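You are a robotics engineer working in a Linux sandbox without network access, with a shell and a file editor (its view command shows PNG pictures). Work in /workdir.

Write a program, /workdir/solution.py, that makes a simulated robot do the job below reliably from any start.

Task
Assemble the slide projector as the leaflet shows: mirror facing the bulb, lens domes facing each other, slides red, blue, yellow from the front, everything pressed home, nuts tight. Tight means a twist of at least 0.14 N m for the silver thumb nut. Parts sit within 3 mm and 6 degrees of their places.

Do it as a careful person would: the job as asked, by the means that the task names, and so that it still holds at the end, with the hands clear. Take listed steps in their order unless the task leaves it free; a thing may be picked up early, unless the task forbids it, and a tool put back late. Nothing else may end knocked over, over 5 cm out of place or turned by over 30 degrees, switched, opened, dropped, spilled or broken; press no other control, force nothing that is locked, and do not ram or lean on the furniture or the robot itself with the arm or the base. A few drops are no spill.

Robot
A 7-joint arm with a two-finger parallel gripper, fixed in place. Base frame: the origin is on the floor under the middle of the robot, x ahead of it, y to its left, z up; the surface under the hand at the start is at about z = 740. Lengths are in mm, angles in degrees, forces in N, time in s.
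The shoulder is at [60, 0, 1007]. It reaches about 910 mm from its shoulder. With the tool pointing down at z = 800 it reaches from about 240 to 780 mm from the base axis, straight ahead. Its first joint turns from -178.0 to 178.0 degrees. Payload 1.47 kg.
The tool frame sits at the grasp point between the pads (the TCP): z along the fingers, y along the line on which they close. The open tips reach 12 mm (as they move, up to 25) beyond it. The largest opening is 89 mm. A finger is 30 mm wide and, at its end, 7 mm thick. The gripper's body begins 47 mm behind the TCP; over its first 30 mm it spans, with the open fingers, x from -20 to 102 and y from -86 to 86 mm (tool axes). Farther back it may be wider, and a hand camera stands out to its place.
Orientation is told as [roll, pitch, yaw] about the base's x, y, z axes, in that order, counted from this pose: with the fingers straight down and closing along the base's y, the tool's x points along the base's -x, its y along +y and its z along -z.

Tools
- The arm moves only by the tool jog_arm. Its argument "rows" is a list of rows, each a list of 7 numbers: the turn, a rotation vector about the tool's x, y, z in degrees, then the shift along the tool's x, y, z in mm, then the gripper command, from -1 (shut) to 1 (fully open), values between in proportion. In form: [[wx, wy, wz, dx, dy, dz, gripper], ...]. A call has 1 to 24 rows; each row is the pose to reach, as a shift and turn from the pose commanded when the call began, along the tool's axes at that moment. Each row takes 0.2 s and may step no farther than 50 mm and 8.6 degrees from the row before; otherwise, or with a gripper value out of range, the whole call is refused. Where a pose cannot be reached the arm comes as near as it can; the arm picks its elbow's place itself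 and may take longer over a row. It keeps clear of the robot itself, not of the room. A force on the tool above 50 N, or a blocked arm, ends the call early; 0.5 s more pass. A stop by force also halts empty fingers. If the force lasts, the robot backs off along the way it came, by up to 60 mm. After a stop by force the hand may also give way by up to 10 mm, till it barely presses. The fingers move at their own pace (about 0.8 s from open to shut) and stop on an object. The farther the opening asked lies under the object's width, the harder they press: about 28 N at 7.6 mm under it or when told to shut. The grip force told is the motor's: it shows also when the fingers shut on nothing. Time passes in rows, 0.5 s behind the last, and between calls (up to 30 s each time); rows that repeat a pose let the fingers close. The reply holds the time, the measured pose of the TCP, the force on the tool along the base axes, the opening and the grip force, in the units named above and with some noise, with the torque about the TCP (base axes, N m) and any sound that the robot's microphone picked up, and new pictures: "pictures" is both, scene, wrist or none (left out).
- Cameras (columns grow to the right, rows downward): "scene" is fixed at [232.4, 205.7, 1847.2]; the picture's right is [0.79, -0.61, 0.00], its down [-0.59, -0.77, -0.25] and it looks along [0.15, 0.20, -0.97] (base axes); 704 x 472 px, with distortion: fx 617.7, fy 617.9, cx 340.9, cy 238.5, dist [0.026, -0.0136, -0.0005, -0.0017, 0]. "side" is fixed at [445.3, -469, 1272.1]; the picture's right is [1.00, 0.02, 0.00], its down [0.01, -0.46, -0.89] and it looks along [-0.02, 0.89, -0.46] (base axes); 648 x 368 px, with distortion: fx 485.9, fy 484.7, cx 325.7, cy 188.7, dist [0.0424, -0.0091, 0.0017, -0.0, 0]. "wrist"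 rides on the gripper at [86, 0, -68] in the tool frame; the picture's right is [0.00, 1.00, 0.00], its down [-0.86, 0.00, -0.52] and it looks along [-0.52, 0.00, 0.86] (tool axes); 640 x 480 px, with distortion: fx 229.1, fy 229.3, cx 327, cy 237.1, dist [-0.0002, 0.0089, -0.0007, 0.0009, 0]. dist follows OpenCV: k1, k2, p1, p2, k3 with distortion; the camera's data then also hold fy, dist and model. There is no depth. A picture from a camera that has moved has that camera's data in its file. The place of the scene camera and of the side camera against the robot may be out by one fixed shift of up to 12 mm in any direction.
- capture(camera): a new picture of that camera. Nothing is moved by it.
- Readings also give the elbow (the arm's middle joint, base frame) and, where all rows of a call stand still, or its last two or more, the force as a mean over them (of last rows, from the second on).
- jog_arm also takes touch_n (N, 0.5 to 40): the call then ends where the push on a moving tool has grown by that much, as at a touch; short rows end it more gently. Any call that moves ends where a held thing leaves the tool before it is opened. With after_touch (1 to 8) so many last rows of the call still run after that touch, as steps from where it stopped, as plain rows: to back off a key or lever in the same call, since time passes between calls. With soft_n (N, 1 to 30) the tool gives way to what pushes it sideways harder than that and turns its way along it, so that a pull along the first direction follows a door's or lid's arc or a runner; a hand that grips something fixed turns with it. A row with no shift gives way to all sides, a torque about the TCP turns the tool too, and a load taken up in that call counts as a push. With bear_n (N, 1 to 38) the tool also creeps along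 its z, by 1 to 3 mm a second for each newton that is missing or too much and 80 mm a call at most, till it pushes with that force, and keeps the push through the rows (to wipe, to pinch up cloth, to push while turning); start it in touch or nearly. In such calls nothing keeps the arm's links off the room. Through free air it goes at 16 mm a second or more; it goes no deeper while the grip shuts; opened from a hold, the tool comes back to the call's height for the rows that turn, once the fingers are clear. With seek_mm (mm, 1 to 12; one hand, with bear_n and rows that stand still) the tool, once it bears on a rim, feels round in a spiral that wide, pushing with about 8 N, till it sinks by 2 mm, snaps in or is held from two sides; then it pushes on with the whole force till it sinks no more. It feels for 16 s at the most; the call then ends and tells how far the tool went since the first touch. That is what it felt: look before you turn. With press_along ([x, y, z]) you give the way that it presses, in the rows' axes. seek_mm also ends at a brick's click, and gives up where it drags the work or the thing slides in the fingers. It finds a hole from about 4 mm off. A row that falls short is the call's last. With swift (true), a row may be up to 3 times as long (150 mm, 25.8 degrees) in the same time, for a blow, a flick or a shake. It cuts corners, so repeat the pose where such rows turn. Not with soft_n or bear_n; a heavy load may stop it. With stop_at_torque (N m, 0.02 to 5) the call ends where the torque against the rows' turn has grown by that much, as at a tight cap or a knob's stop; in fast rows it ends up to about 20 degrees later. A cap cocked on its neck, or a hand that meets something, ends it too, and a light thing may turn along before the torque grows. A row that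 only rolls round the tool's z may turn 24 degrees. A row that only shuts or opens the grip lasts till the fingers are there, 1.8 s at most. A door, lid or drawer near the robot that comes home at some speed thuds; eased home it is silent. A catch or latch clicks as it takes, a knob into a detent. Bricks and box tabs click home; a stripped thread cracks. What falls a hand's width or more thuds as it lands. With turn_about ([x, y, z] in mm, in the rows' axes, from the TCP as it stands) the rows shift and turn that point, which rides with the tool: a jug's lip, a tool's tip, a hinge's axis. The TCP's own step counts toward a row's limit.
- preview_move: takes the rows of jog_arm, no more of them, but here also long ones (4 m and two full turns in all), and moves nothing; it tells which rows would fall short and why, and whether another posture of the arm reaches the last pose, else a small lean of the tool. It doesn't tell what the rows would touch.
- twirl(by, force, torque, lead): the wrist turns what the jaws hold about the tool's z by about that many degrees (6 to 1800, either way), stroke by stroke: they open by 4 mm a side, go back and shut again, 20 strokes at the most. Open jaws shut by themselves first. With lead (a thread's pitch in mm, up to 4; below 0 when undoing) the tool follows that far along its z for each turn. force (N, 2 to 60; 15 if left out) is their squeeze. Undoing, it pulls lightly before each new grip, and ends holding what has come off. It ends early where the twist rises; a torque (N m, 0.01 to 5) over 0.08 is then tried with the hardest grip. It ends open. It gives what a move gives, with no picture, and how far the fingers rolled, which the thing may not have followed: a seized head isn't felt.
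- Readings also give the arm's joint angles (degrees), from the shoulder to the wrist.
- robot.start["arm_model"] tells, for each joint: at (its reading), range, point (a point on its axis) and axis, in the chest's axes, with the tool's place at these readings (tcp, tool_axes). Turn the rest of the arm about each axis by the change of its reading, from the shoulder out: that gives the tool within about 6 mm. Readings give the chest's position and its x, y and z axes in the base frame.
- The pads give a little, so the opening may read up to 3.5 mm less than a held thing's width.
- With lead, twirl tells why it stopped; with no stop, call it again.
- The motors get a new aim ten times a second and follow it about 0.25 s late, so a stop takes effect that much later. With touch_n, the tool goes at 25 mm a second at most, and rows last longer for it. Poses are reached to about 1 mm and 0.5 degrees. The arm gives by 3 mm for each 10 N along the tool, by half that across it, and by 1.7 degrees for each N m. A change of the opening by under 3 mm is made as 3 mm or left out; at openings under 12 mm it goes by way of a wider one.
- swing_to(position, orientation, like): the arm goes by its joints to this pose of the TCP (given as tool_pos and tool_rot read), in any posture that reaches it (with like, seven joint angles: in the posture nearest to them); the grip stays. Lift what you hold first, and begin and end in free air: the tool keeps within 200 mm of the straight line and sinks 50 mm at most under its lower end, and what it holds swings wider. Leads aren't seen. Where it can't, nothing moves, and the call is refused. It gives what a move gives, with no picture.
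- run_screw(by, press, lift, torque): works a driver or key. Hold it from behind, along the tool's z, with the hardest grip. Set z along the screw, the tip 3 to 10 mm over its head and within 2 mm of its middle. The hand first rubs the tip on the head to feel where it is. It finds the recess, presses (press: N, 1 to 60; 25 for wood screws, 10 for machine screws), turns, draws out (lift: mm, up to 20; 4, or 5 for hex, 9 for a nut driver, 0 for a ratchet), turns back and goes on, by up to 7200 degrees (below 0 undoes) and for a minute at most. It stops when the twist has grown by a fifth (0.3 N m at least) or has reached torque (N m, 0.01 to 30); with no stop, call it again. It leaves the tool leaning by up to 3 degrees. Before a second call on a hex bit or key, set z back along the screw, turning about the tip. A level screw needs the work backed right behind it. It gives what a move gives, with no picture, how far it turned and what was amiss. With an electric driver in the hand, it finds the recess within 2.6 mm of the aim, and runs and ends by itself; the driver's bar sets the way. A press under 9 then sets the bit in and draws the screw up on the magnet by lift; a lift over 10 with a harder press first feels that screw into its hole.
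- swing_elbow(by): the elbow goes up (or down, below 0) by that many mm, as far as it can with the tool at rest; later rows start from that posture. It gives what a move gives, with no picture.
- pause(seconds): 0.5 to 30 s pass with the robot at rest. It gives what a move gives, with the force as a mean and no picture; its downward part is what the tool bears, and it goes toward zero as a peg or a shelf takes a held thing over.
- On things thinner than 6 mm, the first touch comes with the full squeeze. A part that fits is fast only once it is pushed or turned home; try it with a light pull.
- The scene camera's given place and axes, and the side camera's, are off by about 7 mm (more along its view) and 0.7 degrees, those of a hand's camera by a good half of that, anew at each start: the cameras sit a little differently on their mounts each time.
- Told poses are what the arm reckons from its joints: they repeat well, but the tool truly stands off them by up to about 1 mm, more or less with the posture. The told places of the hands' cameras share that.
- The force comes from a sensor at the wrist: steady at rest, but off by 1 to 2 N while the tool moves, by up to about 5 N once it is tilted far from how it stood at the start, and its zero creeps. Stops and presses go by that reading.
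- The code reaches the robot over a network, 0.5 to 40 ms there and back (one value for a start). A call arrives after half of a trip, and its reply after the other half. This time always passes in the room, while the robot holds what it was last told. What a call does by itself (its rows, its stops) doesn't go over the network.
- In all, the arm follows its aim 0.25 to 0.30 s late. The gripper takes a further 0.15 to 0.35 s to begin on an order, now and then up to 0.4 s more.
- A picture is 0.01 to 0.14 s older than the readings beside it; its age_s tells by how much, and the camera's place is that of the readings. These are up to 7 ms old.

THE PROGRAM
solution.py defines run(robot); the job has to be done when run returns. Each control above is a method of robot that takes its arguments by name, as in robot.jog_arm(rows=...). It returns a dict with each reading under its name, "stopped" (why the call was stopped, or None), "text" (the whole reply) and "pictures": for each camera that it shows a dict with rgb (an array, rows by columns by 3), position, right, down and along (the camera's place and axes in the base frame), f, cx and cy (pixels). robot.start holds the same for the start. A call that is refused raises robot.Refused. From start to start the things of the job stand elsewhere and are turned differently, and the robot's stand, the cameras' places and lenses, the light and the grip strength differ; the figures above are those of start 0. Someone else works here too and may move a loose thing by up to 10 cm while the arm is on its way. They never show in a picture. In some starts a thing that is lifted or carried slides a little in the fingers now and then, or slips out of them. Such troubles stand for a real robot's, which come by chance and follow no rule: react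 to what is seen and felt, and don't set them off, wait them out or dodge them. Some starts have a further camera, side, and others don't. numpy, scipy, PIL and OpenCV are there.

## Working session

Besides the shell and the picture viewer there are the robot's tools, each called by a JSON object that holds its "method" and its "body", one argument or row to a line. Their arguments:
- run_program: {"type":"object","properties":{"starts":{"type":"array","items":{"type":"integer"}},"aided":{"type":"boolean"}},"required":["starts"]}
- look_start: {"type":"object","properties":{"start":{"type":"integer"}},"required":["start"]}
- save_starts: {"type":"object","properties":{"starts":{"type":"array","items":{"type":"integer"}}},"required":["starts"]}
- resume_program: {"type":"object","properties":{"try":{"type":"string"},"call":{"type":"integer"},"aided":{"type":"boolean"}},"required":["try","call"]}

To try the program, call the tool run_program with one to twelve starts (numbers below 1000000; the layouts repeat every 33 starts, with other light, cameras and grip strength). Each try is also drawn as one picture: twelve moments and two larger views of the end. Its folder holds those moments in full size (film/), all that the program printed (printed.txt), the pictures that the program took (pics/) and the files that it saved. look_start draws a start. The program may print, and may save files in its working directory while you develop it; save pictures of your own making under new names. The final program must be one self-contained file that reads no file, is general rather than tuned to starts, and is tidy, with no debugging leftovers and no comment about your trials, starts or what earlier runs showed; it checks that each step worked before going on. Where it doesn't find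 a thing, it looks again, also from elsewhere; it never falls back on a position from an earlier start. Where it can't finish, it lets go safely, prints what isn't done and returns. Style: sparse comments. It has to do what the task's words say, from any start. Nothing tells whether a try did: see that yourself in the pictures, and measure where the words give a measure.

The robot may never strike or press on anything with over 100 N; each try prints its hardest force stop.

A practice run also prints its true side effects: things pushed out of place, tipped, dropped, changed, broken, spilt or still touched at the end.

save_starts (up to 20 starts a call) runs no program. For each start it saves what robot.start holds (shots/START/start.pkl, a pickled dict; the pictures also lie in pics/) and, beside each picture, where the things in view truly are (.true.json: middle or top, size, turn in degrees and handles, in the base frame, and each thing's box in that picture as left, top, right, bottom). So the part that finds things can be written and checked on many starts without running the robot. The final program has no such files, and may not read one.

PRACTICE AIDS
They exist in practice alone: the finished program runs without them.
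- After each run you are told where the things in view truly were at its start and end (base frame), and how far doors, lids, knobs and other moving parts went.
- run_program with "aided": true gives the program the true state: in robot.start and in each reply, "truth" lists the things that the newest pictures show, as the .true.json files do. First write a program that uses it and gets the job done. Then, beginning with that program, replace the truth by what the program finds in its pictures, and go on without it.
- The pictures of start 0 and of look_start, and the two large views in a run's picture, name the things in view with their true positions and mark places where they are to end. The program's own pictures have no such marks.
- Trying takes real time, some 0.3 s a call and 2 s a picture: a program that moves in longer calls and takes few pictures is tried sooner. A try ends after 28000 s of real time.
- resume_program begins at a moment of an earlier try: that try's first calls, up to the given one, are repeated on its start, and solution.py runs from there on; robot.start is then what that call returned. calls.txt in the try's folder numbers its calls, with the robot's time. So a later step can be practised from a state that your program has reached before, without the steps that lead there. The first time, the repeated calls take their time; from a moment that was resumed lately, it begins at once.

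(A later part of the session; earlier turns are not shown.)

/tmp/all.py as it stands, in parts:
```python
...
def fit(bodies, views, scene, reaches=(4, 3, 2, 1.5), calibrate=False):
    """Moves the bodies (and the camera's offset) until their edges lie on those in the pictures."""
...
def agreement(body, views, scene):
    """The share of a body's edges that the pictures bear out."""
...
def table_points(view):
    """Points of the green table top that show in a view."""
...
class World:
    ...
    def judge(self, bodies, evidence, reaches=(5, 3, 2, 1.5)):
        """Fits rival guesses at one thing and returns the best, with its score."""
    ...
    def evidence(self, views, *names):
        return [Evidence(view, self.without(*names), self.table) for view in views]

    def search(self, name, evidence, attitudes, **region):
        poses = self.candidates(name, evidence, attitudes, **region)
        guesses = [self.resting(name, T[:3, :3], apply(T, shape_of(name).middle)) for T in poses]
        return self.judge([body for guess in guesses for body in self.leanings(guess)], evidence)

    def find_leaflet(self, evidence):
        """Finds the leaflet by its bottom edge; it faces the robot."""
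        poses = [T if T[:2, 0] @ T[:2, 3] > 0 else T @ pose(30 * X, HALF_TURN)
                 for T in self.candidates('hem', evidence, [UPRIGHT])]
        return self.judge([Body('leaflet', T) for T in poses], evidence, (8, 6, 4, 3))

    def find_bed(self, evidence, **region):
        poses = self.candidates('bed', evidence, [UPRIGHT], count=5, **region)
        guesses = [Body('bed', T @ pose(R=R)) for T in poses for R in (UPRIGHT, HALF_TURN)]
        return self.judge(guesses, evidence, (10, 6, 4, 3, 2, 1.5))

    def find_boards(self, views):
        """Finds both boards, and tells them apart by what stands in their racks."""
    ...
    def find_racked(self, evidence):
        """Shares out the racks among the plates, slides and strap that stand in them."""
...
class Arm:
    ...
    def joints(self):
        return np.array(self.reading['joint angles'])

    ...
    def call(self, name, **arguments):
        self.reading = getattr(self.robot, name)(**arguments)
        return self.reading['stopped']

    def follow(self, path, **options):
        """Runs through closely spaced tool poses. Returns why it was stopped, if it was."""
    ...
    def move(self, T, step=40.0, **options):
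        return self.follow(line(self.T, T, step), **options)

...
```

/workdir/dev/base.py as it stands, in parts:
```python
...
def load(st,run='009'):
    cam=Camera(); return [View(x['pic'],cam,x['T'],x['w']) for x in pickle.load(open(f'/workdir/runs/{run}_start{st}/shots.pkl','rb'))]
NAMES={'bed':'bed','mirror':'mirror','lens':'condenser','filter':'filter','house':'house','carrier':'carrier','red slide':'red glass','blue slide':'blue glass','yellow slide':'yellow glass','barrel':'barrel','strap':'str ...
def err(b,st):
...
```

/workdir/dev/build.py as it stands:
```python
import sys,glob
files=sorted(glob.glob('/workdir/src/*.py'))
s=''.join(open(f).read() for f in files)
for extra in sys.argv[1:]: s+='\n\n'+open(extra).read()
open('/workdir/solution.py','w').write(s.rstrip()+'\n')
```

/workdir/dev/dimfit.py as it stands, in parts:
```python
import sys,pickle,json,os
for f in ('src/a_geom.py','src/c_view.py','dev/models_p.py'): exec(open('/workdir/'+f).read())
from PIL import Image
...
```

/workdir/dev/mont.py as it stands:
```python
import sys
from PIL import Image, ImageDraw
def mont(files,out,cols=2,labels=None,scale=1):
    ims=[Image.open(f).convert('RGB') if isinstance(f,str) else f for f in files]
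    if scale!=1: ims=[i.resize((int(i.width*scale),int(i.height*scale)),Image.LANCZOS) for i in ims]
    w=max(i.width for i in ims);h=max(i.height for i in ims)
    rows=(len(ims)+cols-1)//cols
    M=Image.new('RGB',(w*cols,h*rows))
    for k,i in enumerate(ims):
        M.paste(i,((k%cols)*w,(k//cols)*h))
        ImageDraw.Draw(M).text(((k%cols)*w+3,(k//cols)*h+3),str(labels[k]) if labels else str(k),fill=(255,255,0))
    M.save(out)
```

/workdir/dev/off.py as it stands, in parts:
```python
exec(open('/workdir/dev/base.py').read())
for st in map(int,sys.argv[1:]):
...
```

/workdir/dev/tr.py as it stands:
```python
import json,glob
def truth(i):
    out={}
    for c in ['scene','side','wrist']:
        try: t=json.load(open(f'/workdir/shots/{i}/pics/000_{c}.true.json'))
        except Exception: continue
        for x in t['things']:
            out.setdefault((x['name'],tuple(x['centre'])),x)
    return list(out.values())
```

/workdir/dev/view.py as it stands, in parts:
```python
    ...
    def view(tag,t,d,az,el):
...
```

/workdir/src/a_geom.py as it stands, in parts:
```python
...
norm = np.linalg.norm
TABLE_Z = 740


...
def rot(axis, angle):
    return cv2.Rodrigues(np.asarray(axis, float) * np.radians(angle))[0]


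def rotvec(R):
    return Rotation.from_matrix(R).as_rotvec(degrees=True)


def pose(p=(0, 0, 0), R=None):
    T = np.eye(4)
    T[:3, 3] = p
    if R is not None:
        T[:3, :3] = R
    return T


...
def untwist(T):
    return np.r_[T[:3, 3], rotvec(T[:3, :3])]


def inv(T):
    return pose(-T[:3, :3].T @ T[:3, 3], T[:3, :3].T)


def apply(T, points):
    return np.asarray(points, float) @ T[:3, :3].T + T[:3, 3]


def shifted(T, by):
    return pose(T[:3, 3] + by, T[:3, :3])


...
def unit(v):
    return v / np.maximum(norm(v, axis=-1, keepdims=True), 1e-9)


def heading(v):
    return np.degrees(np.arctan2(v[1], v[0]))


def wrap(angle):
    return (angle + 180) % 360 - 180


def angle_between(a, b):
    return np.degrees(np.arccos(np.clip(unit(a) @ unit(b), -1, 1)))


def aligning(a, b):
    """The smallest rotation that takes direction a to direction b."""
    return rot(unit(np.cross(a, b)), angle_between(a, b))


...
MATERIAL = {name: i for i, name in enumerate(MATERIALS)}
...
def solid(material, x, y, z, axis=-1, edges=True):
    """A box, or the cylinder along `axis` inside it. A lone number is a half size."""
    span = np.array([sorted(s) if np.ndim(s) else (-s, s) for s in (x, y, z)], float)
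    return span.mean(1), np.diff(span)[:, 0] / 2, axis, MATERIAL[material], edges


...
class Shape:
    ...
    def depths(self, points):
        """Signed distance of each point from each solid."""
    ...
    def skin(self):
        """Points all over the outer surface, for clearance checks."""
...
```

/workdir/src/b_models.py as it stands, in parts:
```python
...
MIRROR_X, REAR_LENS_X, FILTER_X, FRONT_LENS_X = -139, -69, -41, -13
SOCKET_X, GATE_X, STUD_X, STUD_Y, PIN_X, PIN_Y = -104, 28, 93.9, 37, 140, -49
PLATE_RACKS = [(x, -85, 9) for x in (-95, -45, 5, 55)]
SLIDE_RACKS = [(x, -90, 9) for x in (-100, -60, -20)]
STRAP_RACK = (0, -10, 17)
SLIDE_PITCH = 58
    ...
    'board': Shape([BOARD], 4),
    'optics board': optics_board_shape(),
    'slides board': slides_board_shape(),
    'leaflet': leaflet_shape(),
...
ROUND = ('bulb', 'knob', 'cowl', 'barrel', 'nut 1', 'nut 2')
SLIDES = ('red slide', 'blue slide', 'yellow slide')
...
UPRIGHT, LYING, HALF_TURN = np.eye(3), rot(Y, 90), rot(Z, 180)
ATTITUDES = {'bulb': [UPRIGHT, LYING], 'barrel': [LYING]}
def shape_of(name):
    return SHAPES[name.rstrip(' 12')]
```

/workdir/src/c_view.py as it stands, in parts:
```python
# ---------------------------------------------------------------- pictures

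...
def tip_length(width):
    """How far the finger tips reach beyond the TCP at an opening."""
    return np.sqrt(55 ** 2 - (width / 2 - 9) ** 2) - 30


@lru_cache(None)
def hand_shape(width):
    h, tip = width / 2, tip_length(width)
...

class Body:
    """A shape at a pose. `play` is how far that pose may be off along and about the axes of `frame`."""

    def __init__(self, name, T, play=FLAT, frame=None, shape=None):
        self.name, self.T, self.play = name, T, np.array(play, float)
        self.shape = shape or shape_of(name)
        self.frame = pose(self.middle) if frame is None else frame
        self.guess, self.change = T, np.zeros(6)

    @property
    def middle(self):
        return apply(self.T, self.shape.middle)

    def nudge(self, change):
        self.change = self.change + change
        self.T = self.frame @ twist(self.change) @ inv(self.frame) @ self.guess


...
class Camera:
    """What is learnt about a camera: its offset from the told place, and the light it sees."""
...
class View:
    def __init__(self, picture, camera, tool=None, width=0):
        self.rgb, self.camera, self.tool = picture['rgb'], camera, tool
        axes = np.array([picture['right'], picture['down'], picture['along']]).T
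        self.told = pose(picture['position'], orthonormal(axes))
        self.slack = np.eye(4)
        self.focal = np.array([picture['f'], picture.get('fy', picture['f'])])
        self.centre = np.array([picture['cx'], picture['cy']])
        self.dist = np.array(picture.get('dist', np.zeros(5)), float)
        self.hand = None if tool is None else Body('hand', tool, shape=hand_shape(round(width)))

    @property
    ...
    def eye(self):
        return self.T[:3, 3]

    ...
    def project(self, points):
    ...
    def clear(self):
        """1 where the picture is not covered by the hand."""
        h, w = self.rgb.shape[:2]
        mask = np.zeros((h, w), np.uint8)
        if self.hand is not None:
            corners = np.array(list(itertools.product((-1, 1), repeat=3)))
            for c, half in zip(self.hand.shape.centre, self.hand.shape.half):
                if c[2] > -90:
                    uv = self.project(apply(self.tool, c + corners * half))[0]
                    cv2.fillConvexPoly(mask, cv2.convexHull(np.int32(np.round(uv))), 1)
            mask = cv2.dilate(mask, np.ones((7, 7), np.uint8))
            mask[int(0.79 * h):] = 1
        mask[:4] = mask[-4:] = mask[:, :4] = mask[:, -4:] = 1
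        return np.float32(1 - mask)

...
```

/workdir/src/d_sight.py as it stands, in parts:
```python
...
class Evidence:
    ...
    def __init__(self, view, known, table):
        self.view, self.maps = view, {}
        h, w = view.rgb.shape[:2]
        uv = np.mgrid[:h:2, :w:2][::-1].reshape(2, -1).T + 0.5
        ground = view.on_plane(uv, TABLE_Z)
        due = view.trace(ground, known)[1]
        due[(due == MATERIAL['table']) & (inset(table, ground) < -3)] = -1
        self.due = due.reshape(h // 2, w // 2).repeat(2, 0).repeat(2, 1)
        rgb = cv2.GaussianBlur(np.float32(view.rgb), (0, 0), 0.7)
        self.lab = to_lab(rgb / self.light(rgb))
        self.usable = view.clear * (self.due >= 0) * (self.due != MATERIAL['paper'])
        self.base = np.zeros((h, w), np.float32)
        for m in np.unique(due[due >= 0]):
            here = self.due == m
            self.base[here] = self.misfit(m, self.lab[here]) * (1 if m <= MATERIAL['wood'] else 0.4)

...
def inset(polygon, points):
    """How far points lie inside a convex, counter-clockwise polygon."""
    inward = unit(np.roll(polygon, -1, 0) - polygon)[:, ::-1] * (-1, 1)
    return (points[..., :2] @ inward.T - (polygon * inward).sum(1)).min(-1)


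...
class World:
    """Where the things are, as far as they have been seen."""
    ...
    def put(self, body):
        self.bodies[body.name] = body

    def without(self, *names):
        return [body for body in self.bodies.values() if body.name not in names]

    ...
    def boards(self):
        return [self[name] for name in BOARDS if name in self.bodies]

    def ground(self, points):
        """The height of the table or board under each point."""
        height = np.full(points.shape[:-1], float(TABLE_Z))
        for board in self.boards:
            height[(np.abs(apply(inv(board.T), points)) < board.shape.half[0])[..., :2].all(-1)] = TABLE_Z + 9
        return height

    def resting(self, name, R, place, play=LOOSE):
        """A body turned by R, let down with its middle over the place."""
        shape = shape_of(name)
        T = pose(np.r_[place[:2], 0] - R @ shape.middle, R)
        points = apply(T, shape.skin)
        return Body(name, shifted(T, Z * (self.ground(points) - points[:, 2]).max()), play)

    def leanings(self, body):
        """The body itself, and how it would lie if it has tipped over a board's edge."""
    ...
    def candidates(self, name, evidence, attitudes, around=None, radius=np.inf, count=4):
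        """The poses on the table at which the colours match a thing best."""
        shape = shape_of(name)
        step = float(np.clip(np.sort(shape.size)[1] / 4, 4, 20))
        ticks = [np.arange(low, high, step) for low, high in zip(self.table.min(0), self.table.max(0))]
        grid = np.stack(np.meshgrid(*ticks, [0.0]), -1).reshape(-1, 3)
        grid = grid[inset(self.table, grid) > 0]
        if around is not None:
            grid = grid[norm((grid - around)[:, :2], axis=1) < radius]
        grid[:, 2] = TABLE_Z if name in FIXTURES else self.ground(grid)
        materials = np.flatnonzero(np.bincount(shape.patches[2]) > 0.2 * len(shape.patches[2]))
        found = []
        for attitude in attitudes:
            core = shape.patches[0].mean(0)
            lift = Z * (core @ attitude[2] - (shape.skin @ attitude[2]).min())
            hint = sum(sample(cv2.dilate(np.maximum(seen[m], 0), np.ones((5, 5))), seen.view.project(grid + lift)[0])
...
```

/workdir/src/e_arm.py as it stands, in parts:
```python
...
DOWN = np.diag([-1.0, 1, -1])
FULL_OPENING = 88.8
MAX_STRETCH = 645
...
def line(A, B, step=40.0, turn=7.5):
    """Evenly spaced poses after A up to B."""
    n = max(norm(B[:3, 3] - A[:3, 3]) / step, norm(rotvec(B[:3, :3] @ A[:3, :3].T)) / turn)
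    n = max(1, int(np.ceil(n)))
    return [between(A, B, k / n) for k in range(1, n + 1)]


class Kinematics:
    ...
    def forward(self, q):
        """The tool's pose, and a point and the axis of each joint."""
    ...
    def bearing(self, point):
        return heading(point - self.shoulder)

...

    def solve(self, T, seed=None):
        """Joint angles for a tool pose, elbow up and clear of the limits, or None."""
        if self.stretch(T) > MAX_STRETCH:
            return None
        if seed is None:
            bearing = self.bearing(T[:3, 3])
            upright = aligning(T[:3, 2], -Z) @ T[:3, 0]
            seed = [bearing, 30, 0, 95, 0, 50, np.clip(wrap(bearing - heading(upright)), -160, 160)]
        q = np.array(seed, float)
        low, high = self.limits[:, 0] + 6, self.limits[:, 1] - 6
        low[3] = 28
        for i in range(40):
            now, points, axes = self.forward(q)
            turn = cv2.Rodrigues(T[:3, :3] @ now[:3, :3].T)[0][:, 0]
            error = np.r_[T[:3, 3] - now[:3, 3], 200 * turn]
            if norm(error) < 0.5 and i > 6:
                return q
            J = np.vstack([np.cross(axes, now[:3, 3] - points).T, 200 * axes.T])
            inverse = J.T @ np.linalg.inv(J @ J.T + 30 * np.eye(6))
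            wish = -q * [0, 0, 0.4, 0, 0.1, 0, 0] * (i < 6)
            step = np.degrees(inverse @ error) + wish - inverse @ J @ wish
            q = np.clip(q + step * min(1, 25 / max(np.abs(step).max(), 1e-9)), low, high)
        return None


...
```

View /tmp/m.png

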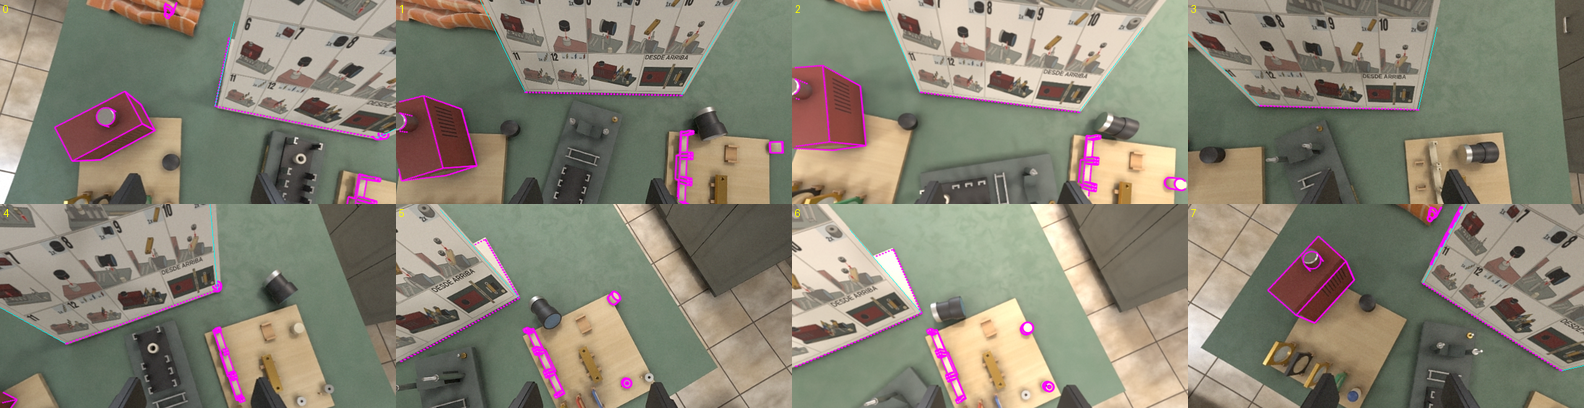

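```bash
cd /workdir && python3 - <<'E'
s=open('src/d_sight.py').read()
s=s.replace('''        grid = grid[inset(self.table, grid) > 0]
''','''        grid = grid[self.on_table(grid)]
''')
s=s.replace('''    def resting(self''','''    def on_table(self, points, margin=0):
        """Which points lie over the open table or the boards."""
        inside = inset(self.table, points) > margin
        if 'leaflet' in self.bodies:
            local = apply(inv(self['leaflet'].T), points)
            inside &= (norm(points[:, :2], axis=1) < 1010) & ((local[:, 0] < -8) | (np.abs(local[:, 1]) > 218))
        return inside

    def resting(self''')
s=s.replace("self.usable = view.clear * (self.due >= 0) * (self.due != MATERIAL['paper'])",
 "self.usable = view.clear * cv2.erode(np.uint8((self.due >= 0) & (self.due != MATERIAL['paper'])), None, iterations=2)")
open('src/d_sight.py','w').write(s)
s=open('src/c_view.py').read()
a=s.index("@lru_cache(None)\ndef hand_shape"); b=s.index("class Body")
s=s[:a]+'''def finger_solids(width):
    h, tip, solids = width / 2, tip_length(width), []
    for s in (-1, 1):
        solids += [solid('black', 15, (s * h, s * (h + 7)), (tip - 39, tip)),
                   solid('black', 8, (s * (h + 7), s * (h + 13)), (tip - 39, tip - 7)),
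                   solid('black', 15, (s * h, s * (h + 17)), (tip - 70, tip - 39)),
                   solid('black', 10, (s * (h + 10), s * (h + 30)), (tip - 70, tip - 48)),
                   solid('black', 10, (s * (h + 10), s * (h + 42)), (tip - 88, tip - 60))]
    return solids


@lru_cache(None)
def hand_shape(width):
    return Shape(finger_solids(width) + [
        solid('black', 25, 52, (-90, -47)), solid('black', 38, 52, (-190, -90)), solid('black', 55, 55, (-320, -190)),
        solid('black', (-57, -25), 22, (-120, -78)), solid('black', (68, 106), 18, (-92, -50)),
        solid('black', (35, 75), 18, (-125, -76))], 30)


'''+s[b:]
a=s.index("        if self.hand is not None:"); b=s.index("            mask = cv2.dilate")
s=s[:a]+'''        if self.tool is not None:
            for centre, half, *_ in finger_solids(self.width):
                uv = self.project(apply(self.tool, centre + CUBE * half))[0]
                cv2.fillConvexPoly(mask, cv2.convexHull(np.int32(np.round(uv))), 1)
'''+s[b:]
s=s.replace("        self.hand = None if tool is None else Body('hand', tool, shape=hand_shape(round(width)))\n","")
s=s.replace("self.rgb, self.camera, self.tool = picture['rgb'], camera, tool","self.rgb, self.camera, self.tool, self.width = picture['rgb'], camera, tool, width")
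open('src/c_view.py','w').write(s)
s=open('src/a_geom.py').read()
s=s.replace("TABLE_Z = 740\n","CUBE = np.array(list(itertools.product((-1, 1), repeat=3)))\nTABLE_Z = 740\n")
open('src/a_geom.py','w').write(s)
E
cat > src/f_plan.py <<'E'
# ---------------------------------------------------------------- grips and clearance

# Ways to pinch each part: closing direction, width, the point between the pads, and a handicap.
PINCHES = {
    'bulb': [(Y, 23.4, (0, 0, 42), 0), (Y, 23.4, (0, 0, 34), 0.3)],
    'knob': [(Y, 27.5, (0, 0, 13), 0)],
    'mirror': [(Y, 55.8, (0, 0, 50), 0), (X, 7.8, (0, 0, 54), 1)],
    'lens': [(Y, 55.8, (0, 0, 50), 0)],
    'filter': [(Y, 55.8, (0, 0, 50), 0), (X, 7.8, (0, 0, 54), 1)],
    'house': [(Y, 76.5, (-3, 0, 62), 0)] + [(Y, 76.5, (x, 0, 62), 2.5) for x in (-30, 25)]
             + [(rot(Z, a) @ X, 34, (-28, 0, 89), 3 + abs(a) / 30) for a in (-45, -30, -15, 0, 15, 30, 45)],
    'cowl': [(Y, 41, (0, 0, 12), 0)],
    'barrel': [(Z, 68, (0, 0, 0), 0), (Y, 50.5, (0, 0, 22), 0.3)],
    'strap': [(X, 22, (0, 0, 7), 0)],
    'nut': [(Y, 21.6, (0, 0, 10), 0)],
    'carrier': [(X, 15.9, (0, 0, 19), 0)],
    'slide': [(X, 3, (0, 0, 44), 0), (Y, 49.8, (0, 0, 42), 2)],
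}
TWO_WAY = ('filter', 'strap', 'carrier') + SLIDES


class Hold:
    """A grip on a part: the tool's pose in the part's frame."""

    def __init__(self, T, width, cost):
        self.T, self.width, self.cost = T, width, cost


@lru_cache(None)
def holds(name):
    """All grips that give the pads enough to bear on, best first."""
    shape, found = shape_of(name), []
    pad = np.mgrid[-14:15:2, :1, -37:0:2].reshape(3, -1).T
    for closing, width, point, handicap in PINCHES[name.rstrip(' 12').split()[-1]]:
        top = X if closing is Z else Z
        for sign, lean, bite in itertools.product((1, -1), range(-135, 136, 15), (-3, 0, 3, 6, 9, 13)):
            if (name in ROUND and closing is not Z and sign < 0) or (closing is Z and lean):
                continue
            y, z = sign * closing, rot(closing, lean) @ -top
            T = pose(point + z * (bite - tip_length(width)), np.c_[np.cross(y, z), y, z])
            touching = np.all([shape.depths(apply(T, pad + (0, s * width / 2, tip_length(width)))).min(1) < 0.8
                               for s in (-1, 1)], axis=0)
            palm = hand_shape(round(width + 8)).depths(apply(inv(T), shape.skin[::3])).min()
            if touching.sum() >= 6 and palm > 1.5:
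                found.append(Hold(T, width, handicap + 4 / norm(pad[touching].std(0))))
    return sorted(found, key=lambda hold: hold.cost)


def likenesses(name, T):
    """The poses in which a part looks the same as at T."""
    angles = range(0, 360, 15) if name in ROUND else (0, 180) if name in TWO_WAY else (0,)
    return [T @ pose(R=rot(Z, a)) for a in angles]


class Space:
    """The room that the known bodies leave to the hand."""

    def __init__(self, world, kin, *without):
        self.world, self.kin = world, kin
        points = np.concatenate([apply(b.T, b.shape.skin) for b in world.without(*without)] + [np.zeros((1, 3))])
        self.points = np.float32(points[points[:, 2] > TABLE_Z + 10.5])

    def gap(self, shape, T, limit=12):
        """The distance from a shape at T to the nearest body, up to the limit."""
        near = self.points[self.points[:, 2] > apply(T, shape.corners)[:, 2].min() - limit]
        local = (near - np.float32(T[:3, 3])) @ np.float32(T[:3, :3])
        local = local[(np.abs(local - shape.middle) < shape.size / 2 + limit).all(1)]
        return shape.depths(local).min(initial=limit)

    def height(self, T, width):
        """How far the hand is over the table and the boards."""
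        hand = hand_shape(round(width))
        corners = apply(T, (hand.centre[:, None] + CUBE * hand.half[:, None]).reshape(-1, 3))
        return (corners[:, 2] - self.world.ground(corners)).min()

    def strain(self, T, rise=0):
        """A quick measure of how awkward a tool pose is for the arm."""
        stretch = max(self.kin.stretch(T), self.kin.stretch(shifted(T, rise * Z)))
        tilt = angle_between(T[:3, 2], -Z)
        if stretch > MAX_STRETCH or tilt > 80:
            return np.inf
        return (tilt / 25) ** 2 + (max(0, stretch - 610) / 25) ** 2 + (self.kin.roll(T) / 150) ** 6

    def rate(self, T, width, rise, gaps):
        """The cost of coming down to T with open fingers, and the best opening for it."""
        if self.height(T, width) < 1.4:
            return np.inf, None
        best = (np.inf, None)
        for gap in gaps:
            opening = min(width + 2 * gap, FULL_OPENING)
            room = gap
            for up, w in ((0, opening), (0, width), (12, opening), (25, opening), (45, opening)):
                if room > 1.2:
                    room = min(room, self.gap(hand_shape(round(w)), shifted(T, up * Z), gap))
            if room > 1.2 and 4 / room < best[0]:
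                best = (4 / room, opening)
            if room >= gap:
                break
        if best[1] and any(self.kin.solve(shifted(T, up * Z)) is None for up in (0, rise)):
            return np.inf, None
        return best

    def best(self, hold, poses, rise, gaps, bound=np.inf):
        """The cheapest of a part's poses for a grip: cost, that pose and the opening."""
        best = (bound, None, None)
        for strain, i in sorted((self.strain(T @ hold.T, rise), i) for i, T in enumerate(poses)):
            if strain + 4 / gaps[0] >= best[0]:
                break
            cost, opening = self.rate(poses[i] @ hold.T, hold.width, rise, gaps)
            if strain + cost < best[0]:
                best = (strain + cost, poses[i], opening)
        return best


PICK_GAPS, PLACE_GAPS = (10, 6, 3.5), (4,)


class Plan:
    def __init__(self, cost, hold, source, opening, target):
        self.cost, self.hold, self.source, self.opening, self.target = cost, hold, source, opening, target


def plan_move(space, name, source, targets, rise, grips=None):
    """The best grip for taking a part from its source to one of the target poses, or None."""
    sources = likenesses(name, source) if name in ROUND else [source]
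    ranked = [(hold.cost + min(space.strain(T @ hold.T, 50) for T in sources),
               min(space.strain(T @ hold.T, rise) for T in targets), hold) for hold in grips or holds(name)]
    best = None
    for first, second, hold in sorted(ranked, key=lambda r: r[0] + r[1]):
        bound = best.cost if best else 40
        if first + second + 1.4 >= bound:
            break
        pick, at, opening = space.best(hold, sources, 50, PICK_GAPS, bound - hold.cost - second - 1)
        if opening:
            place, to, _ = space.best(hold, targets, rise, PLACE_GAPS, bound - hold.cost - pick)
            if to is not None:
                best = Plan(hold.cost + pick + place, hold, at, opening, to)
    return best


def route(space, start, joints, goal, width, load=None):
    """Tool poses from start to goal, over a height at which hand and load stay clear, or None."""
    kin, shapes = space.kin, [(hand_shape(round(width)), np.eye(4))] + ([load] if load else [])

    def raised(T, z):
        up = shifted(T, Z * max(0, z - T[2, 3]))
        for _ in range(30):
            if kin.stretch(up) < max(MAX_STRETCH - 12, kin.stretch(T)) + 0.5:
                break
            up = shifted(up, 4 * unit((kin.shoulder - up[:3, 3]) * (1, 1, 0)))
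        return up

    def room(T):
        return min(space.gap(shape, T @ at, 15) for shape, at in shapes)

    ends = min(room(start), room(goal), 15)
    for z in (0, 880, 920, 960, 1000, 1050):
        first, last = raised(start, z), raised(goal, z)
        a, b = kin.solve(first, joints), kin.solve(last)
        if a is None or b is None:
            continue
        if norm(rotvec(last[:3, :3] @ first[:3, :3].T)) < 30 and norm((last - first)[:3, 3]) < 150 and abs(a - b)[6] < 90:
            middle = line(first, last, 15, 4)
        else:
            middle = [kin.forward(q)[0] for q in np.linspace(a, b, int(np.abs(b - a).max() / 1.5) + 2)[1:-1]] + [last]
        lowest = min(start[2, 3], goal[2, 3]) - 25
        if all(T[2, 3] > lowest and room(T) >= (ends - 1 if z == 0 else 15) for T in middle[::2]):
            return line(start, first) * (first is not start) + thinned(first, middle) + line(last, goal)
    return None


def thinned(start, poses):
    kept = [start]
    for T, following in zip(poses, poses[1:]):
        step = untwist(inv(kept[-1]) @ following)
        if norm(step[:3]) > 46 or norm(step[3:]) > 8:
            kept.append(T)
    return kept[1:] + poses[-1:]


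def viewpoint(space, point, distance, roll, width=FULL_OPENING):
    """A clear tool pose from which the hand camera sees a point, the camera `roll` round from the far side."""
    outward = rot(Z, space.kin.bearing(point))
    for farther, tilt in itertools.product((0, 40, 90), (0, 12, 24, 36, 48)):
        R = outward @ rot(Y, -tilt) @ rot(Z, 180 + roll) @ DOWN
        T = pose(point - R @ (30, 0, distance + farther), R)
        if (space.kin.stretch(T) < MAX_STRETCH - 10 and space.gap(hand_shape(round(width)), T, 25) >= 25
                and space.kin.solve(T) is not None):
            return T
    return None


E
python3 - <<'E'
s=open('/workdir/src/e_arm.py').read()
s=s.replace('''    def solve(self''','''    def roll(self, T):
        """About the last joint's angle with the tool at T."""
        return wrap(self.bearing(T[:3, 3] - 247 * T[:3, 2]) - heading(aligning(T[:3, 2], -Z) @ T[:3, 0]))

    def solve(self''')
s=s.replace('''            bearing = self.bearing(T[:3, 3])
            upright = aligning(T[:3, 2], -Z) @ T[:3, 0]
            seed = [bearing, 30, 0, 95, 0, 50, np.clip(wrap(bearing - heading(upright)), -160, 160)]
''','''            seed = [self.bearing(T[:3, 3] - 247 * T[:3, 2]), 30, 0, 95, 0, 50, np.clip(self.roll(T), -160, 160)]
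''')
open('/workdir/src/e_arm.py','w').write(s)
E
cat > src/g_steps.py <<'E'
# ---------------------------------------------------------------- the leaflet's steps

class Step:
    """Where a part belongs on its host, and how far it runs in from where it first meets it."""

    def __init__(self, name, host, place, R, run, push):
        self.name, self.host, self.seat, self.run, self.push = name, host, pose(place, R), run, push


STEPS = [
    Step('bulb', 'bed', (SOCKET_X, 0, 27.5), UPRIGHT, 11.5, 15),
    Step('knob', 'bed', (PIN_X, PIN_Y, 23.5), UPRIGHT, 11.2, 15),
    Step('mirror', 'bed', (MIRROR_X, 0, 23), UPRIGHT, 29, 6),
    Step('lens 1', 'bed', (REAR_LENS_X, 0, 23), UPRIGHT, 29, 6),
    Step('lens 2', 'bed', (FRONT_LENS_X, 0, 23), HALF_TURN, 29, 6),
    Step('filter', 'bed', (FILTER_X, 0, 23), UPRIGHT, 29, 6),
    Step('house', 'bed', (-76, 0, 18), UPRIGHT, 68, 6),
    Step('cowl', 'house', (-28, 0, 82), UPRIGHT, 13, 15),
    Step('barrel', 'bed', (102, 0, 57), LYING, 20, 6),
    Step('strap', 'bed', (STUD_X, 0, 77.4), UPRIGHT, 18.5, 6),
    Step('nut 1', 'bed', (STUD_X, STUD_Y, 85.4), UPRIGHT, 10.5, 4),
    Step('nut 2', 'bed', (STUD_X, -STUD_Y, 85.4), UPRIGHT, 10.5, 4),
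    Step('carrier', 'bed', (GATE_X, 0, 18), UPRIGHT, 13, 6),
    Step('red slide', 'carrier', (0, -SLIDE_PITCH, 17), UPRIGHT, 26, 6),
    Step('blue slide', 'carrier', (0, 0, 17), UPRIGHT, 26, 6),
    Step('yellow slide', 'carrier', (0, SLIDE_PITCH, 17), UPRIGHT, 26, 6),
]


E
cat > dev/plantest.py <<'E'
exec(open('/workdir/dev/base.py').read())
def true_world(st):
    W=World(); W.table=np.array([[-300,-300],[1200,-300],[1200,1200],[-300,1200.]]); T=truth(st)
    def get(k): return [x for x in T if k in x['name']]
    def U(x,z): return pose((*x['centre'][:2],z),rot(Z,x['yaw']))
    W.put(Body('bed',U(get('bed')[0],740)))
    ob=U(get('filter')[0],740)@pose((-55,85,0)); W.put(Body('optics board',ob))
    sb=U(get('red glass')[0],740)@pose((60,90,0)); W.put(Body('slides board',sb))
    for n,r in zip(('lens 1','mirror','lens 2','filter'),PLATE_RACKS): W.put(Body(n,ob@pose(r)))
    for n,r in zip(('yellow slide','red slide','blue slide'),SLIDE_RACKS): W.put(Body(n,sb@pose(r)))
    W.put(Body('strap',sb@pose(STRAP_RACK))); W.put(Body('nut 2',sb@pose((98,-95,9))))
    for n in ('house','barrel','carrier','cowl','bulb','knob','nut 1'):
        x=get(NAMES[n.rstrip(' 1')])[0]; R=rot(Z,x['yaw'])
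        if n=='barrel' or (n=='bulb' and x['tilt']>45): R=R@LYING
        b=Body(n,pose(np.array(x['centre'])-R@shape_of(n).middle,R))
        if n not in('barrel','bulb') and x['tilt']>2:
            b=min(W.leanings(W.resting(n,R,b.middle)),key=lambda c:abs(angle_between(c.T[:3,2],Z)-x['tilt']))
        W.put(b)
    return W
if __name__=='__main__':
  for st in map(int,sys.argv[1:]):
    W=true_world(st); kin=Kinematics(pickle.load(open(f'/workdir/shots/{st}/start.pkl','rb'))); o=[]; t=time.time()
    for s in STEPS:
        sp=Space(W,kin,s.name); tg=W[s.host].T@s.seat
        p=plan_move(sp,s.name,W[s.name].T,likenesses(s.name,tg),s.run+12)
        if p is None: o.append(s.name.upper()+' NONE')
        else:
            a,b=(angle_between((T@p.hold.T)[:3,2],-Z) for T in (p.source,p.target))
            if p.cost>4.5: o.append(f'{s.name} c{p.cost:.1f} w{p.hold.width:.0f} t{a:.0f}/{b:.0f}')
        W.put(Body(s.name,tg))
    print(st,f'{time.time()-t:.0f}s',', '.join(o),flush=True)
E
export OMP_NUM_THREADS=1 OPENBLAS_NUM_THREADS=1; (python3 dev/plantest.py $(seq 0 16) > /tmp/1.txt 2>&1 &  python3 dev/plantest.py $(seq 17 32) > /tmp/2.txt 2>&1; wait); cat /tmp/1.txt /tmp/2.txt
```

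```text
0 24s HOUSE NONE, CARRIER NONE
1 6s house c8.1 w76 t27/30, barrel c6.9 w50 t30/0, CARRIER NONE
2 6s knob c4.9 w28 t18/30, mirror c5.0 w56 t30/30, LENS 1 NONE, HOUSE NONE, barrel c8.0 w68 t45/0, CARRIER NONE
3 7s house c6.6 w34 t15/15, CARRIER NONE
4 9s CARRIER NONE
5 8s knob c4.6 w28 t20/30, house c4.7 w76 t15/15, CARRIER NONE
6 8s bulb c9.6 w23 t45/45, CARRIER NONE
7 6s KNOB NONE, house c7.6 w76 t27/30, BARREL NONE, CARRIER NONE
8 5s house c4.7 w76 t30/30, CARRIER NONE
9 8s house c6.7 w76 t30/30, CARRIER NONE
10 6s house c7.7 w34 t15/15, barrel c5.0 w68 t45/0, CARRIER NONE
11 7s bulb c9.1 w23 t45/45, house c9.5 w34 t30/30, cowl c5.6 w41 t30/30, CARRIER NONE
12 7s bulb c8.5 w23 t45/45, CARRIER NONE
13 9s BULB NONE, house c4.7 w76 t27/30, CARRIER NONE
14 7s house c4.8 w76 t30/30, CARRIER NONE
15 9s house c4.6 w76 t27/30, CARRIER NONE
16 6s CARRIER NONE
17 25s CARRIER NONE
18 8s CARRIER NONE
19 7s bulb c9.1 w23 t45/45, CARRIER NONE
20 7s bulb c9.2 w23 t30/60, knob c6.3 w28 t20/45, CARRIER NONE
21 7s house c4.7 w76 t30/30, CARRIER NONE
22 7s house c6.1 w76 t27/30, CARRIER NONE
23 6s CARRIER NONE
24 6s house c14.3 w34 t45/45, CARRIER NONE
25 9s CARRIER NONE
26 9s bulb c14.5 w23 t15/75, house c8.9 w34 t30/30, CARRIER NONE
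27 7s HOUSE NONE, CARRIER NONE
28 8s CARRIER NONE
29 8s barrel c5.0 w68 t30/0, CARRIER NONE
30 8s bulb c9.6 w23 t30/60, CARRIER NONE
31 7s bulb c9.0 w23 t45/45, knob c6.1 w28 t17/45, CARRIER NONE
32 7s CARRIER NONE
```

```bash
cd /workdir && sed -i "s|    'carrier': \[(X, 15.9, (0, 0, 19), 0)\],|    'carrier': [(Y, 73.6, (0, 0, 34), 0), (X, 9.9, (0, 29, 36), 1.5), (X, 9.9, (0, -29, 36), 1.5)],|" src/f_plan.py && cat > /tmp/v.py <<'E'
__name__='x'; exec(open('/workdir/dev/plantest.py').read())
print({s.name:len(holds(s.name)) for s in STEPS})
for st,n in ((0,'house'),(2,'lens 1'),(2,'house'),(7,'knob'),(7,'barrel'),(13,'bulb'),(27,'house')):
    W=true_world(st); kin=Kinematics(pickle.load(open(f'/workdir/shots/{st}/start.pkl','rb')))
    for s in STEPS:
        tg=W[s.host].T@s.seat
        if s.name==n: break
        W.put(Body(s.name,tg))
    sp=Space(W,kin,n); src=likenesses(n,W[n].T) if n in ROUND else [W[n].T]
    f=lambda h,T:(round(h.width),round(angle_between((T@h.T)[:3,2],-Z)))
    A={f(h,r[1]) for h in holds(n) for r in [sp.best(h,src,50,PICK_GAPS)] if r[2]}
    B={f(h,r[1]) for h in holds(n) for r in [sp.best(h,likenesses(n,tg),s.run+12,PLACE_GAPS)] if r[2]}
    near=sorted((round(float(W[n].shape.depths(apply(inv(W[n].T),apply(b.T,b.shape.skin[::3]))).min())),b.name) for b in W.without(n))[:3]
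    print(st,n,W[n].middle,round(norm((W[n].middle-kin.shoulder)[:2])),near,'\n  pick',sorted(A),'\n  place',sorted(B))
E
python3 /tmp/v.py
```

```text
{'bulb': 228, 'knob': 99, 'mirror': 452, 'lens 1': 228, 'lens 2': 228, 'filter': 452, 'house': 624, 'cowl': 103, 'barrel': 124, 'strap': 222, 'nut 1': 94, 'nut 2': 94, 'carrier': 348, 'red slide': 432, 'blue slide': 432, 'yellow slide': 432}
0 house [217.   828.   796.54] 843 [(0, 'optics board'), (133, 'cowl'), (205, 'bed')] 
  pick [(34, 28), (34, 29), (34, 42), (34, 43), (34, 44), (34, 45), (34, 46)] 
  place [(34, 0), (34, 15), (34, 30), (34, 45), (76, 0), (76, 15), (76, 30), (76, 45), (76, 60), (76, 75)]
2 lens 1 [197.89 704.74 778.9 ] 718 [(0, 'optics board'), (15, 'house'), (86, 'lens 2')] 
  pick [] 
  place [(56, 15), (56, 30), (56, 45), (56, 60)]
2 house [266. 808. 797.] 834 [(1, 'optics board'), (162, 'cowl'), (238, 'bed')] 
  pick [(34, 30), (34, 45), (76, 30), (76, 45), (76, 60), (76, 75)] 
  place [(34, 15), (34, 30), (34, 45), (76, 15), (76, 30), (76, 45), (76, 60)]
7 knob [866. 131. 749.] 817 [(2, 'slides board'), (104, 'nut 2'), (116, 'strap')] 
  pick [] 
  place [(28, 15), (28, 30), (28, 45), (28, 60)]
7 barrel [852. 319. 770.] 854 [(-2, 'slides board'), (59, 'carrier'), (78, 'strap')] 
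  pick [(50, 47)] 
  place [(50, 0), (50, 15), (50, 21), (50, 41), (50, 60), (68, 0)]
13 bulb [ 70. 483. 761.] 483 [(0, 'optics board'), (9, 'filter'), (55, 'cowl')] 
  pick [(23, 30), (23, 33)] 
  place [(23, 0), (23, 15), (23, 30), (23, 45), (23, 60), (23, 75)]
27 house [184.   826.   795.98] 835 [(0, 'optics board'), (65, 'cowl'), (282, 'bed')] 
  pick [(34, 27), (34, 42), (76, 29), (76, 43), (76, 58), (76, 73)] 
  place [(34, 0), (34, 15), (34, 30), (34, 45), (76, 0), (76, 15), (76, 30), (76, 45), (76, 60)]
```

```bash
cd /workdir && python3 - <<'E'
s=open('src/f_plan.py').read()
a=s.index("        for sign, lean, bite in"); b=s.index("    return sorted(found")
s=s[:a]+'''        signs = (1,) if name in ROUND and closing is not Z else (1, -1)
        leans = (0,) if closing is Z else range(-135, 136, 15)
        for sign, lean, bite, aside in itertools.product(signs, leans, (-3, 0, 3, 6, 9, 13), (0, 8)):
            if aside and abs(lean) not in (15, 30, 45, 60, 120, 135):
                continue
            y, z = sign * closing, rot(closing, lean) @ -top
            T = pose(point + z * (bite - tip_length(width)) + aside * unit(z * (z @ top) - top) * -np.sign(-z @ top),
                     np.c_[np.cross(y, z), y, z])
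            depth = np.array([shape.depths(apply(T, pad + (0, s * width / 2, tip_length(width)))).min(1)
                              for s in (-1, 1)])
            touching = (depth < 0.8).all(0)
            if touching.sum() >= 6 and depth.min() > -0.8:
                if hand_shape(round(width + 8)).depths(apply(inv(T), shape.skin[::3])).min() > 1.5:
                    found.append(Hold(T, width, handicap + aside / 16 + 4 / norm(pad[touching].std(0))))
'''+s[b:]
s=s.replace("aside * unit(z * (z @ top) - top) * -np.sign(-z @ top)","aside * unit(top - z * (z @ top))")
s=s.replace("if aside and abs(lean) not in (15, 30, 45, 60, 120, 135):","if aside and not 0 < abs(lean) < 75:")
s=s.replace("    'lens': [(Y, 55.8, (0, 0, 50), 0)],","    'lens': [(Y, 55.8, (0, 0, 50), 0), (X, 7.8, (0, 0, 54), 2)],")
open('src/f_plan.py','w').write(s)
E
cat > src/h_job.py <<'E'
# ---------------------------------------------------------------- the job

class Trouble(Exception):
    pass


LOOSE_PARTS = ('house', 'barrel', 'carrier', 'cowl', 'bulb', 'knob', 'nut 1', 'nut 2')
IN_HAND = (1.5, 0.25, 1.0, 0.5, 3, 0.5)
STILL = (8, 8, 0.3, 0.8, 0.8, 6)


class Job:
    def __init__(self, robot):
        self.arm, self.world, self.camera = Arm(robot), World(), Camera()
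        self.kin = self.arm.kin

    def space(self, *without):
        return Space(self.world, self.kin, *without)

    def look(self):
        arm = self.arm
        arm.follow([arm.T], pictures='wrist')
        return View(arm.reading['pictures']['wrist'], self.camera, arm.T, arm.width)

    def travel(self, goal, held=None, grip=None):
        arm = self.arm
        load = held and (shape_of(held), grip)
        path = route(self.space(held), arm.T, arm.joints, goal, max(arm.width, arm.opening), load)
        if path is None:
            raise Trouble('no clear way')
        stopped = arm.follow(path)
        if stopped:
            raise Trouble(stopped)
        log('travel', len(path), untwist(inv(goal) @ arm.T), arm.joints.round())

    def look_at(self, point, distance, rolls):
        views = []
        for roll in rolls:
            T = viewpoint(self.space(), point, distance, roll)
            if T is not None:
                self.travel(T)
                views.append(self.look())
        return views

    def survey(self):
        world, kin = self.world, self.kin
        scene = View(self.arm.robot.start['pictures']['scene'], Camera())
        points = table_points(scene)
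        middle = kin.bearing(np.median(points[norm(points[:, :2], axis=1) < 900], 0))
        self.arm.move(pose(np.r_[self.arm.T[:2, 3], 1000], self.arm.T[:3, :3]))
        views = []
        for turn in (-32, 0, 32):
            outward = rot(Z, middle + turn)
            self.travel(pose(kin.shoulder + outward @ (510, 0, 0), outward @ rot(Y, -35) @ HALF_TURN @ DOWN))
            views.append(self.look())
        world.table = cv2.convexHull(np.float32(np.concatenate([table_points(v) for v in views])[:, :2]))[:, 0]
        world.put(world.find_leaflet(world.evidence(views)))
        world.find_boards(views)
        world.put(world.find_bed(world.evidence(views)))
        world.put(world.search('house', world.evidence(views), [UPRIGHT]))
        places = sorted(world.boards + [world['bed']], key=lambda body: -kin.bearing(body.middle))
        for roll, bodies in ((-80, places), (80, places[::-1])):
            for body in bodies:
                views += self.look_at(body.middle * (1, 1, 0) + Z * (TABLE_Z + 20), 170, [roll])
        fit(world.without('leaflet'), views, world.without(), (8, 6, 4, 3), calibrate=True)
        world.find_racked(world.evidence(views[3:]))
        fit(world.without('leaflet'), views, world.without(), calibrate=True)
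        for name in LOOSE_PARTS[1:]:
            world.put(world.search(name, world.evidence(views, name), ATTITUDES.get(name, [UPRIGHT])))
        fit(world.without('leaflet'), views, world.without(), (2, 1.5), calibrate=True)
        log('camera', untwist(self.camera.offset), {b.name: round(agreement(b, views, world.without()), 2) for b in world.without()})
        keep('survey', views, world)

    def relocate(self, name, view, play=STILL):
        body = self.world.judge([Body(name, self.world[name].T, play)], self.world.evidence([view], name), (8, 5, 3, 2, 1.5, 1.5))
        log('relocate', name, body.change, np.array(body.scores))
        keep(name, [view], self.world)
        self.world.put(body)

    def plan(self, step):
        targets = likenesses(step.name, self.world[step.host].T @ step.seat)
        plan = plan_move(self.space(step.name), step.name, self.world[step.name].T, targets, step.run + 12)
        if plan is None:
            raise Trouble('no grip')
        return plan

    def pick(self, name, plan):
        arm, world = self.arm, self.world
        on_part = inv(world[name].T) @ plan.source @ plan.hold.T
        arm.opening = plan.opening
        self.travel(shifted(world[name].T @ on_part, 50 * Z))
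        self.relocate(name, self.look())
        grasp = world[name].T @ on_part
        arm.move(shifted(grasp, 30 * Z))
        stopped = arm.move(grasp, touch_n=8)
        log('down', stopped, untwist(inv(grasp) @ arm.T), arm.force)
        arm.grip(0)
        log('grip', plan.hold.width, arm.width, arm.reading['finger_force'], arm.force, untwist(inv(grasp) @ arm.T))
        if stopped or not -4 < arm.width - plan.hold.width < 2:
            arm.grip(plan.opening)
            arm.move(shifted(arm.T, 50 * Z))
            raise Trouble('missed')
        stopped = arm.move(shifted(arm.T, 50 * Z), step=15)
        log('lift', stopped, arm.width, arm.force)
        return inv(plan.hold.T)

    def aim(self, step, local, grip):
        """Measures the part in the hand and its host in one picture; returns the grip and the tool's goal."""
        view = self.look()
        held = Body(step.name, view.tool @ grip, IN_HAND, view.tool)
        host = Body(step.host, self.world[step.host].T)
        fit([held, host], [view], self.world.without(step.name), (6, 4, 3, 2, 1.5, 1.5))
        self.world.put(host)
        self.world.put(held)
        log('aim', held.change, host.change, round(agreement(held, [view], self.world.without()), 2), round(agreement(host, [view], self.world.without()), 2))
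        keep(step.name + ' aim', [view], self.world)
        grip = inv(view.tool) @ held.T
        return grip, host.T @ local @ inv(grip)

    def install(self, step):
        arm, world = self.arm, self.world
        plan = self.plan(step)
        log('==', step.name, round(plan.cost, 1), plan.hold.width, plan.opening, [round(angle_between((T @ plan.hold.T)[:3, 2], -Z)) for T in (plan.source, plan.target)])
        local = inv(world[step.host].T) @ plan.target
        grip = self.pick(step.name, plan)
        self.travel(shifted(plan.target, (step.run + 12) * Z) @ inv(grip), step.name, grip)
        grip, goal = self.aim(step, local, grip)
        arm.move(shifted(goal, (step.run + 4) * Z))
        arm.move(shifted(goal, (step.run + 4) * Z))
        stopped = arm.move(shifted(goal, -4 * Z), step=3, touch_n=4)
        log('touch', stopped, arm.T[:3, 3] - goal[:3, 3], arm.force)
        for force in (step.push / 2, step.push, step.push * 1.6):
            stopped = arm.follow([arm.T] * 5, bear_n=force, press_along=(arm.T[:3, :3].T @ -Z).tolist())
            log('bear', force, stopped, arm.T[:3, 3] - goal[:3, 3], arm.force)
        if step.name.startswith('nut'):
            arm.call('twirl', by=1800, torque=0.2, lead=1.0)
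            log(arm.reading['text'][:400], arm.T[:3, 3] - goal[:3, 3])
        arm.grip(min(plan.hold.width + 2 * PLACE_GAPS[0], FULL_OPENING))
        arm.move(shifted(arm.T, 50 * Z))
        world.put(Body(step.name, world[step.host].T @ local))
        self.relocate(step.name, self.look(), (3, 3, 3, 2, 2, 2))


def run(robot):
    job = Job(robot)
    job.survey()
    for step in STEPS:
        try:
            job.install(step)
        except Trouble as trouble:
            print(step.name, trouble)
E
cat > dev/dbg.py <<'E'
import pickle, time
np.set_printoptions(precision=2, suppress=True, linewidth=200, legacy='1.25')
KEPT = []
def log(*a):
    print(*a)
def keep(tag, views, world):
    d = dict(tag=tag, table=world.table, offset=views[0].camera.offset, bodies={b.name: b.T for b in world.without()},
             views=[dict(pic=v.picture, T=v.tool, w=v.width) for v in views])
    KEPT.append(0)
    pickle.dump(d, open(f'k{len(KEPT):03d}_{tag.replace(" ", "_")}.pkl', 'wb'))
E
sed -i "s|        self.rgb, self.camera, self.tool, self.width = picture\['rgb'\], camera, tool, width|&\n        self.picture = picture  # DEV|" src/c_view.py
cat >> dev/base.py <<'E'
def kept(path):
    d=pickle.load(open(glob.glob('/workdir/runs/'+path)[0],'rb')); cam=Camera(); cam.offset=d['offset']; W=World(); W.table=d['table']
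    for n,T in d['bodies'].items(): W.put(Body(n,T))
    return [View(x['pic'],cam,x['T'],x['w']) for x in d['views']],W
E
python3 dev/build.py dev/dbg.py; python3 /tmp/v.py | head -30
```

```text
{'bulb': 324, 'knob': 139, 'mirror': 644, 'lens 1': 432, 'lens 2': 432, 'filter': 644, 'house': 1373, 'cowl': 143, 'barrel': 172, 'strap': 310, 'nut 1': 130, 'nut 2': 130, 'carrier': 602, 'red slide': 612, 'blue slide': 612, 'yellow slide': 612}
0 house [217.   828.   796.54] 843 [(0, 'optics board'), (133, 'cowl'), (205, 'bed')] 
  pick [(34, 28), (34, 29), (34, 42), (34, 43), (34, 44), (34, 45), (34, 46), (34, 57), (34, 58), (34, 59), (34, 60)] 
  place [(34, 0), (34, 15), (34, 30), (34, 45), (34, 60), (76, 0), (76, 15), (76, 30), (76, 45), (76, 60), (76, 75)]
2 lens 1 [197.89 704.74 778.9 ] 718 [(0, 'optics board'), (15, 'house'), (86, 'lens 2')] 
  pick [(8, 15), (8, 30), (8, 45), (8, 60)] 
  place [(8, 15), (8, 30), (8, 45), (8, 60), (56, 15), (56, 30), (56, 45), (56, 60)]
2 house [266. 808. 797.] 834 [(1, 'optics board'), (162, 'cowl'), (238, 'bed')] 
  pick [(34, 30), (34, 45), (34, 60), (76, 30), (76, 45), (76, 60), (76, 75)] 
  place [(34, 15), (34, 30), (34, 45), (34, 60), (76, 15), (76, 30), (76, 45), (76, 60)]
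7 knob [866. 131. 749.] 817 [(2, 'slides board'), (104, 'nut 2'), (116, 'strap')] 
  pick [(28, 30), (28, 45), (28, 60)] 
  place [(28, 15), (28, 30), (28, 45), (28, 60)]
7 barrel [852. 319. 770.] 854 [(-2, 'slides board'), (59, 'carrier'), (78, 'strap')] 
  pick [(50, 47)] 
  place [(50, 0), (50, 15), (50, 21), (50, 41), (50, 60), (50, 69), (68, 0)]
13 bulb [ 70. 483. 761.] 483 [(0, 'optics board'), (9, 'filter'), (55, 'cowl')] 
  pick [(23, 30), (23, 33)] 
  place [(23, 0), (23, 15), (23, 30), (23, 45), (23, 60), (23, 75)]
27 house [184.   826.   795.98] 835 [(0, 'optics board'), (65, 'cowl'), (282, 'bed')] 
  pick [(34, 27), (34, 42), (34, 57), (76, 29), (76, 43), (76, 58), (76, 73)] 
  place [(34, 0), (34, 15), (34, 30), (34, 45), (34, 60), (76, 0), (76, 15), (76, 30), (76, 45), (76, 60)]
```

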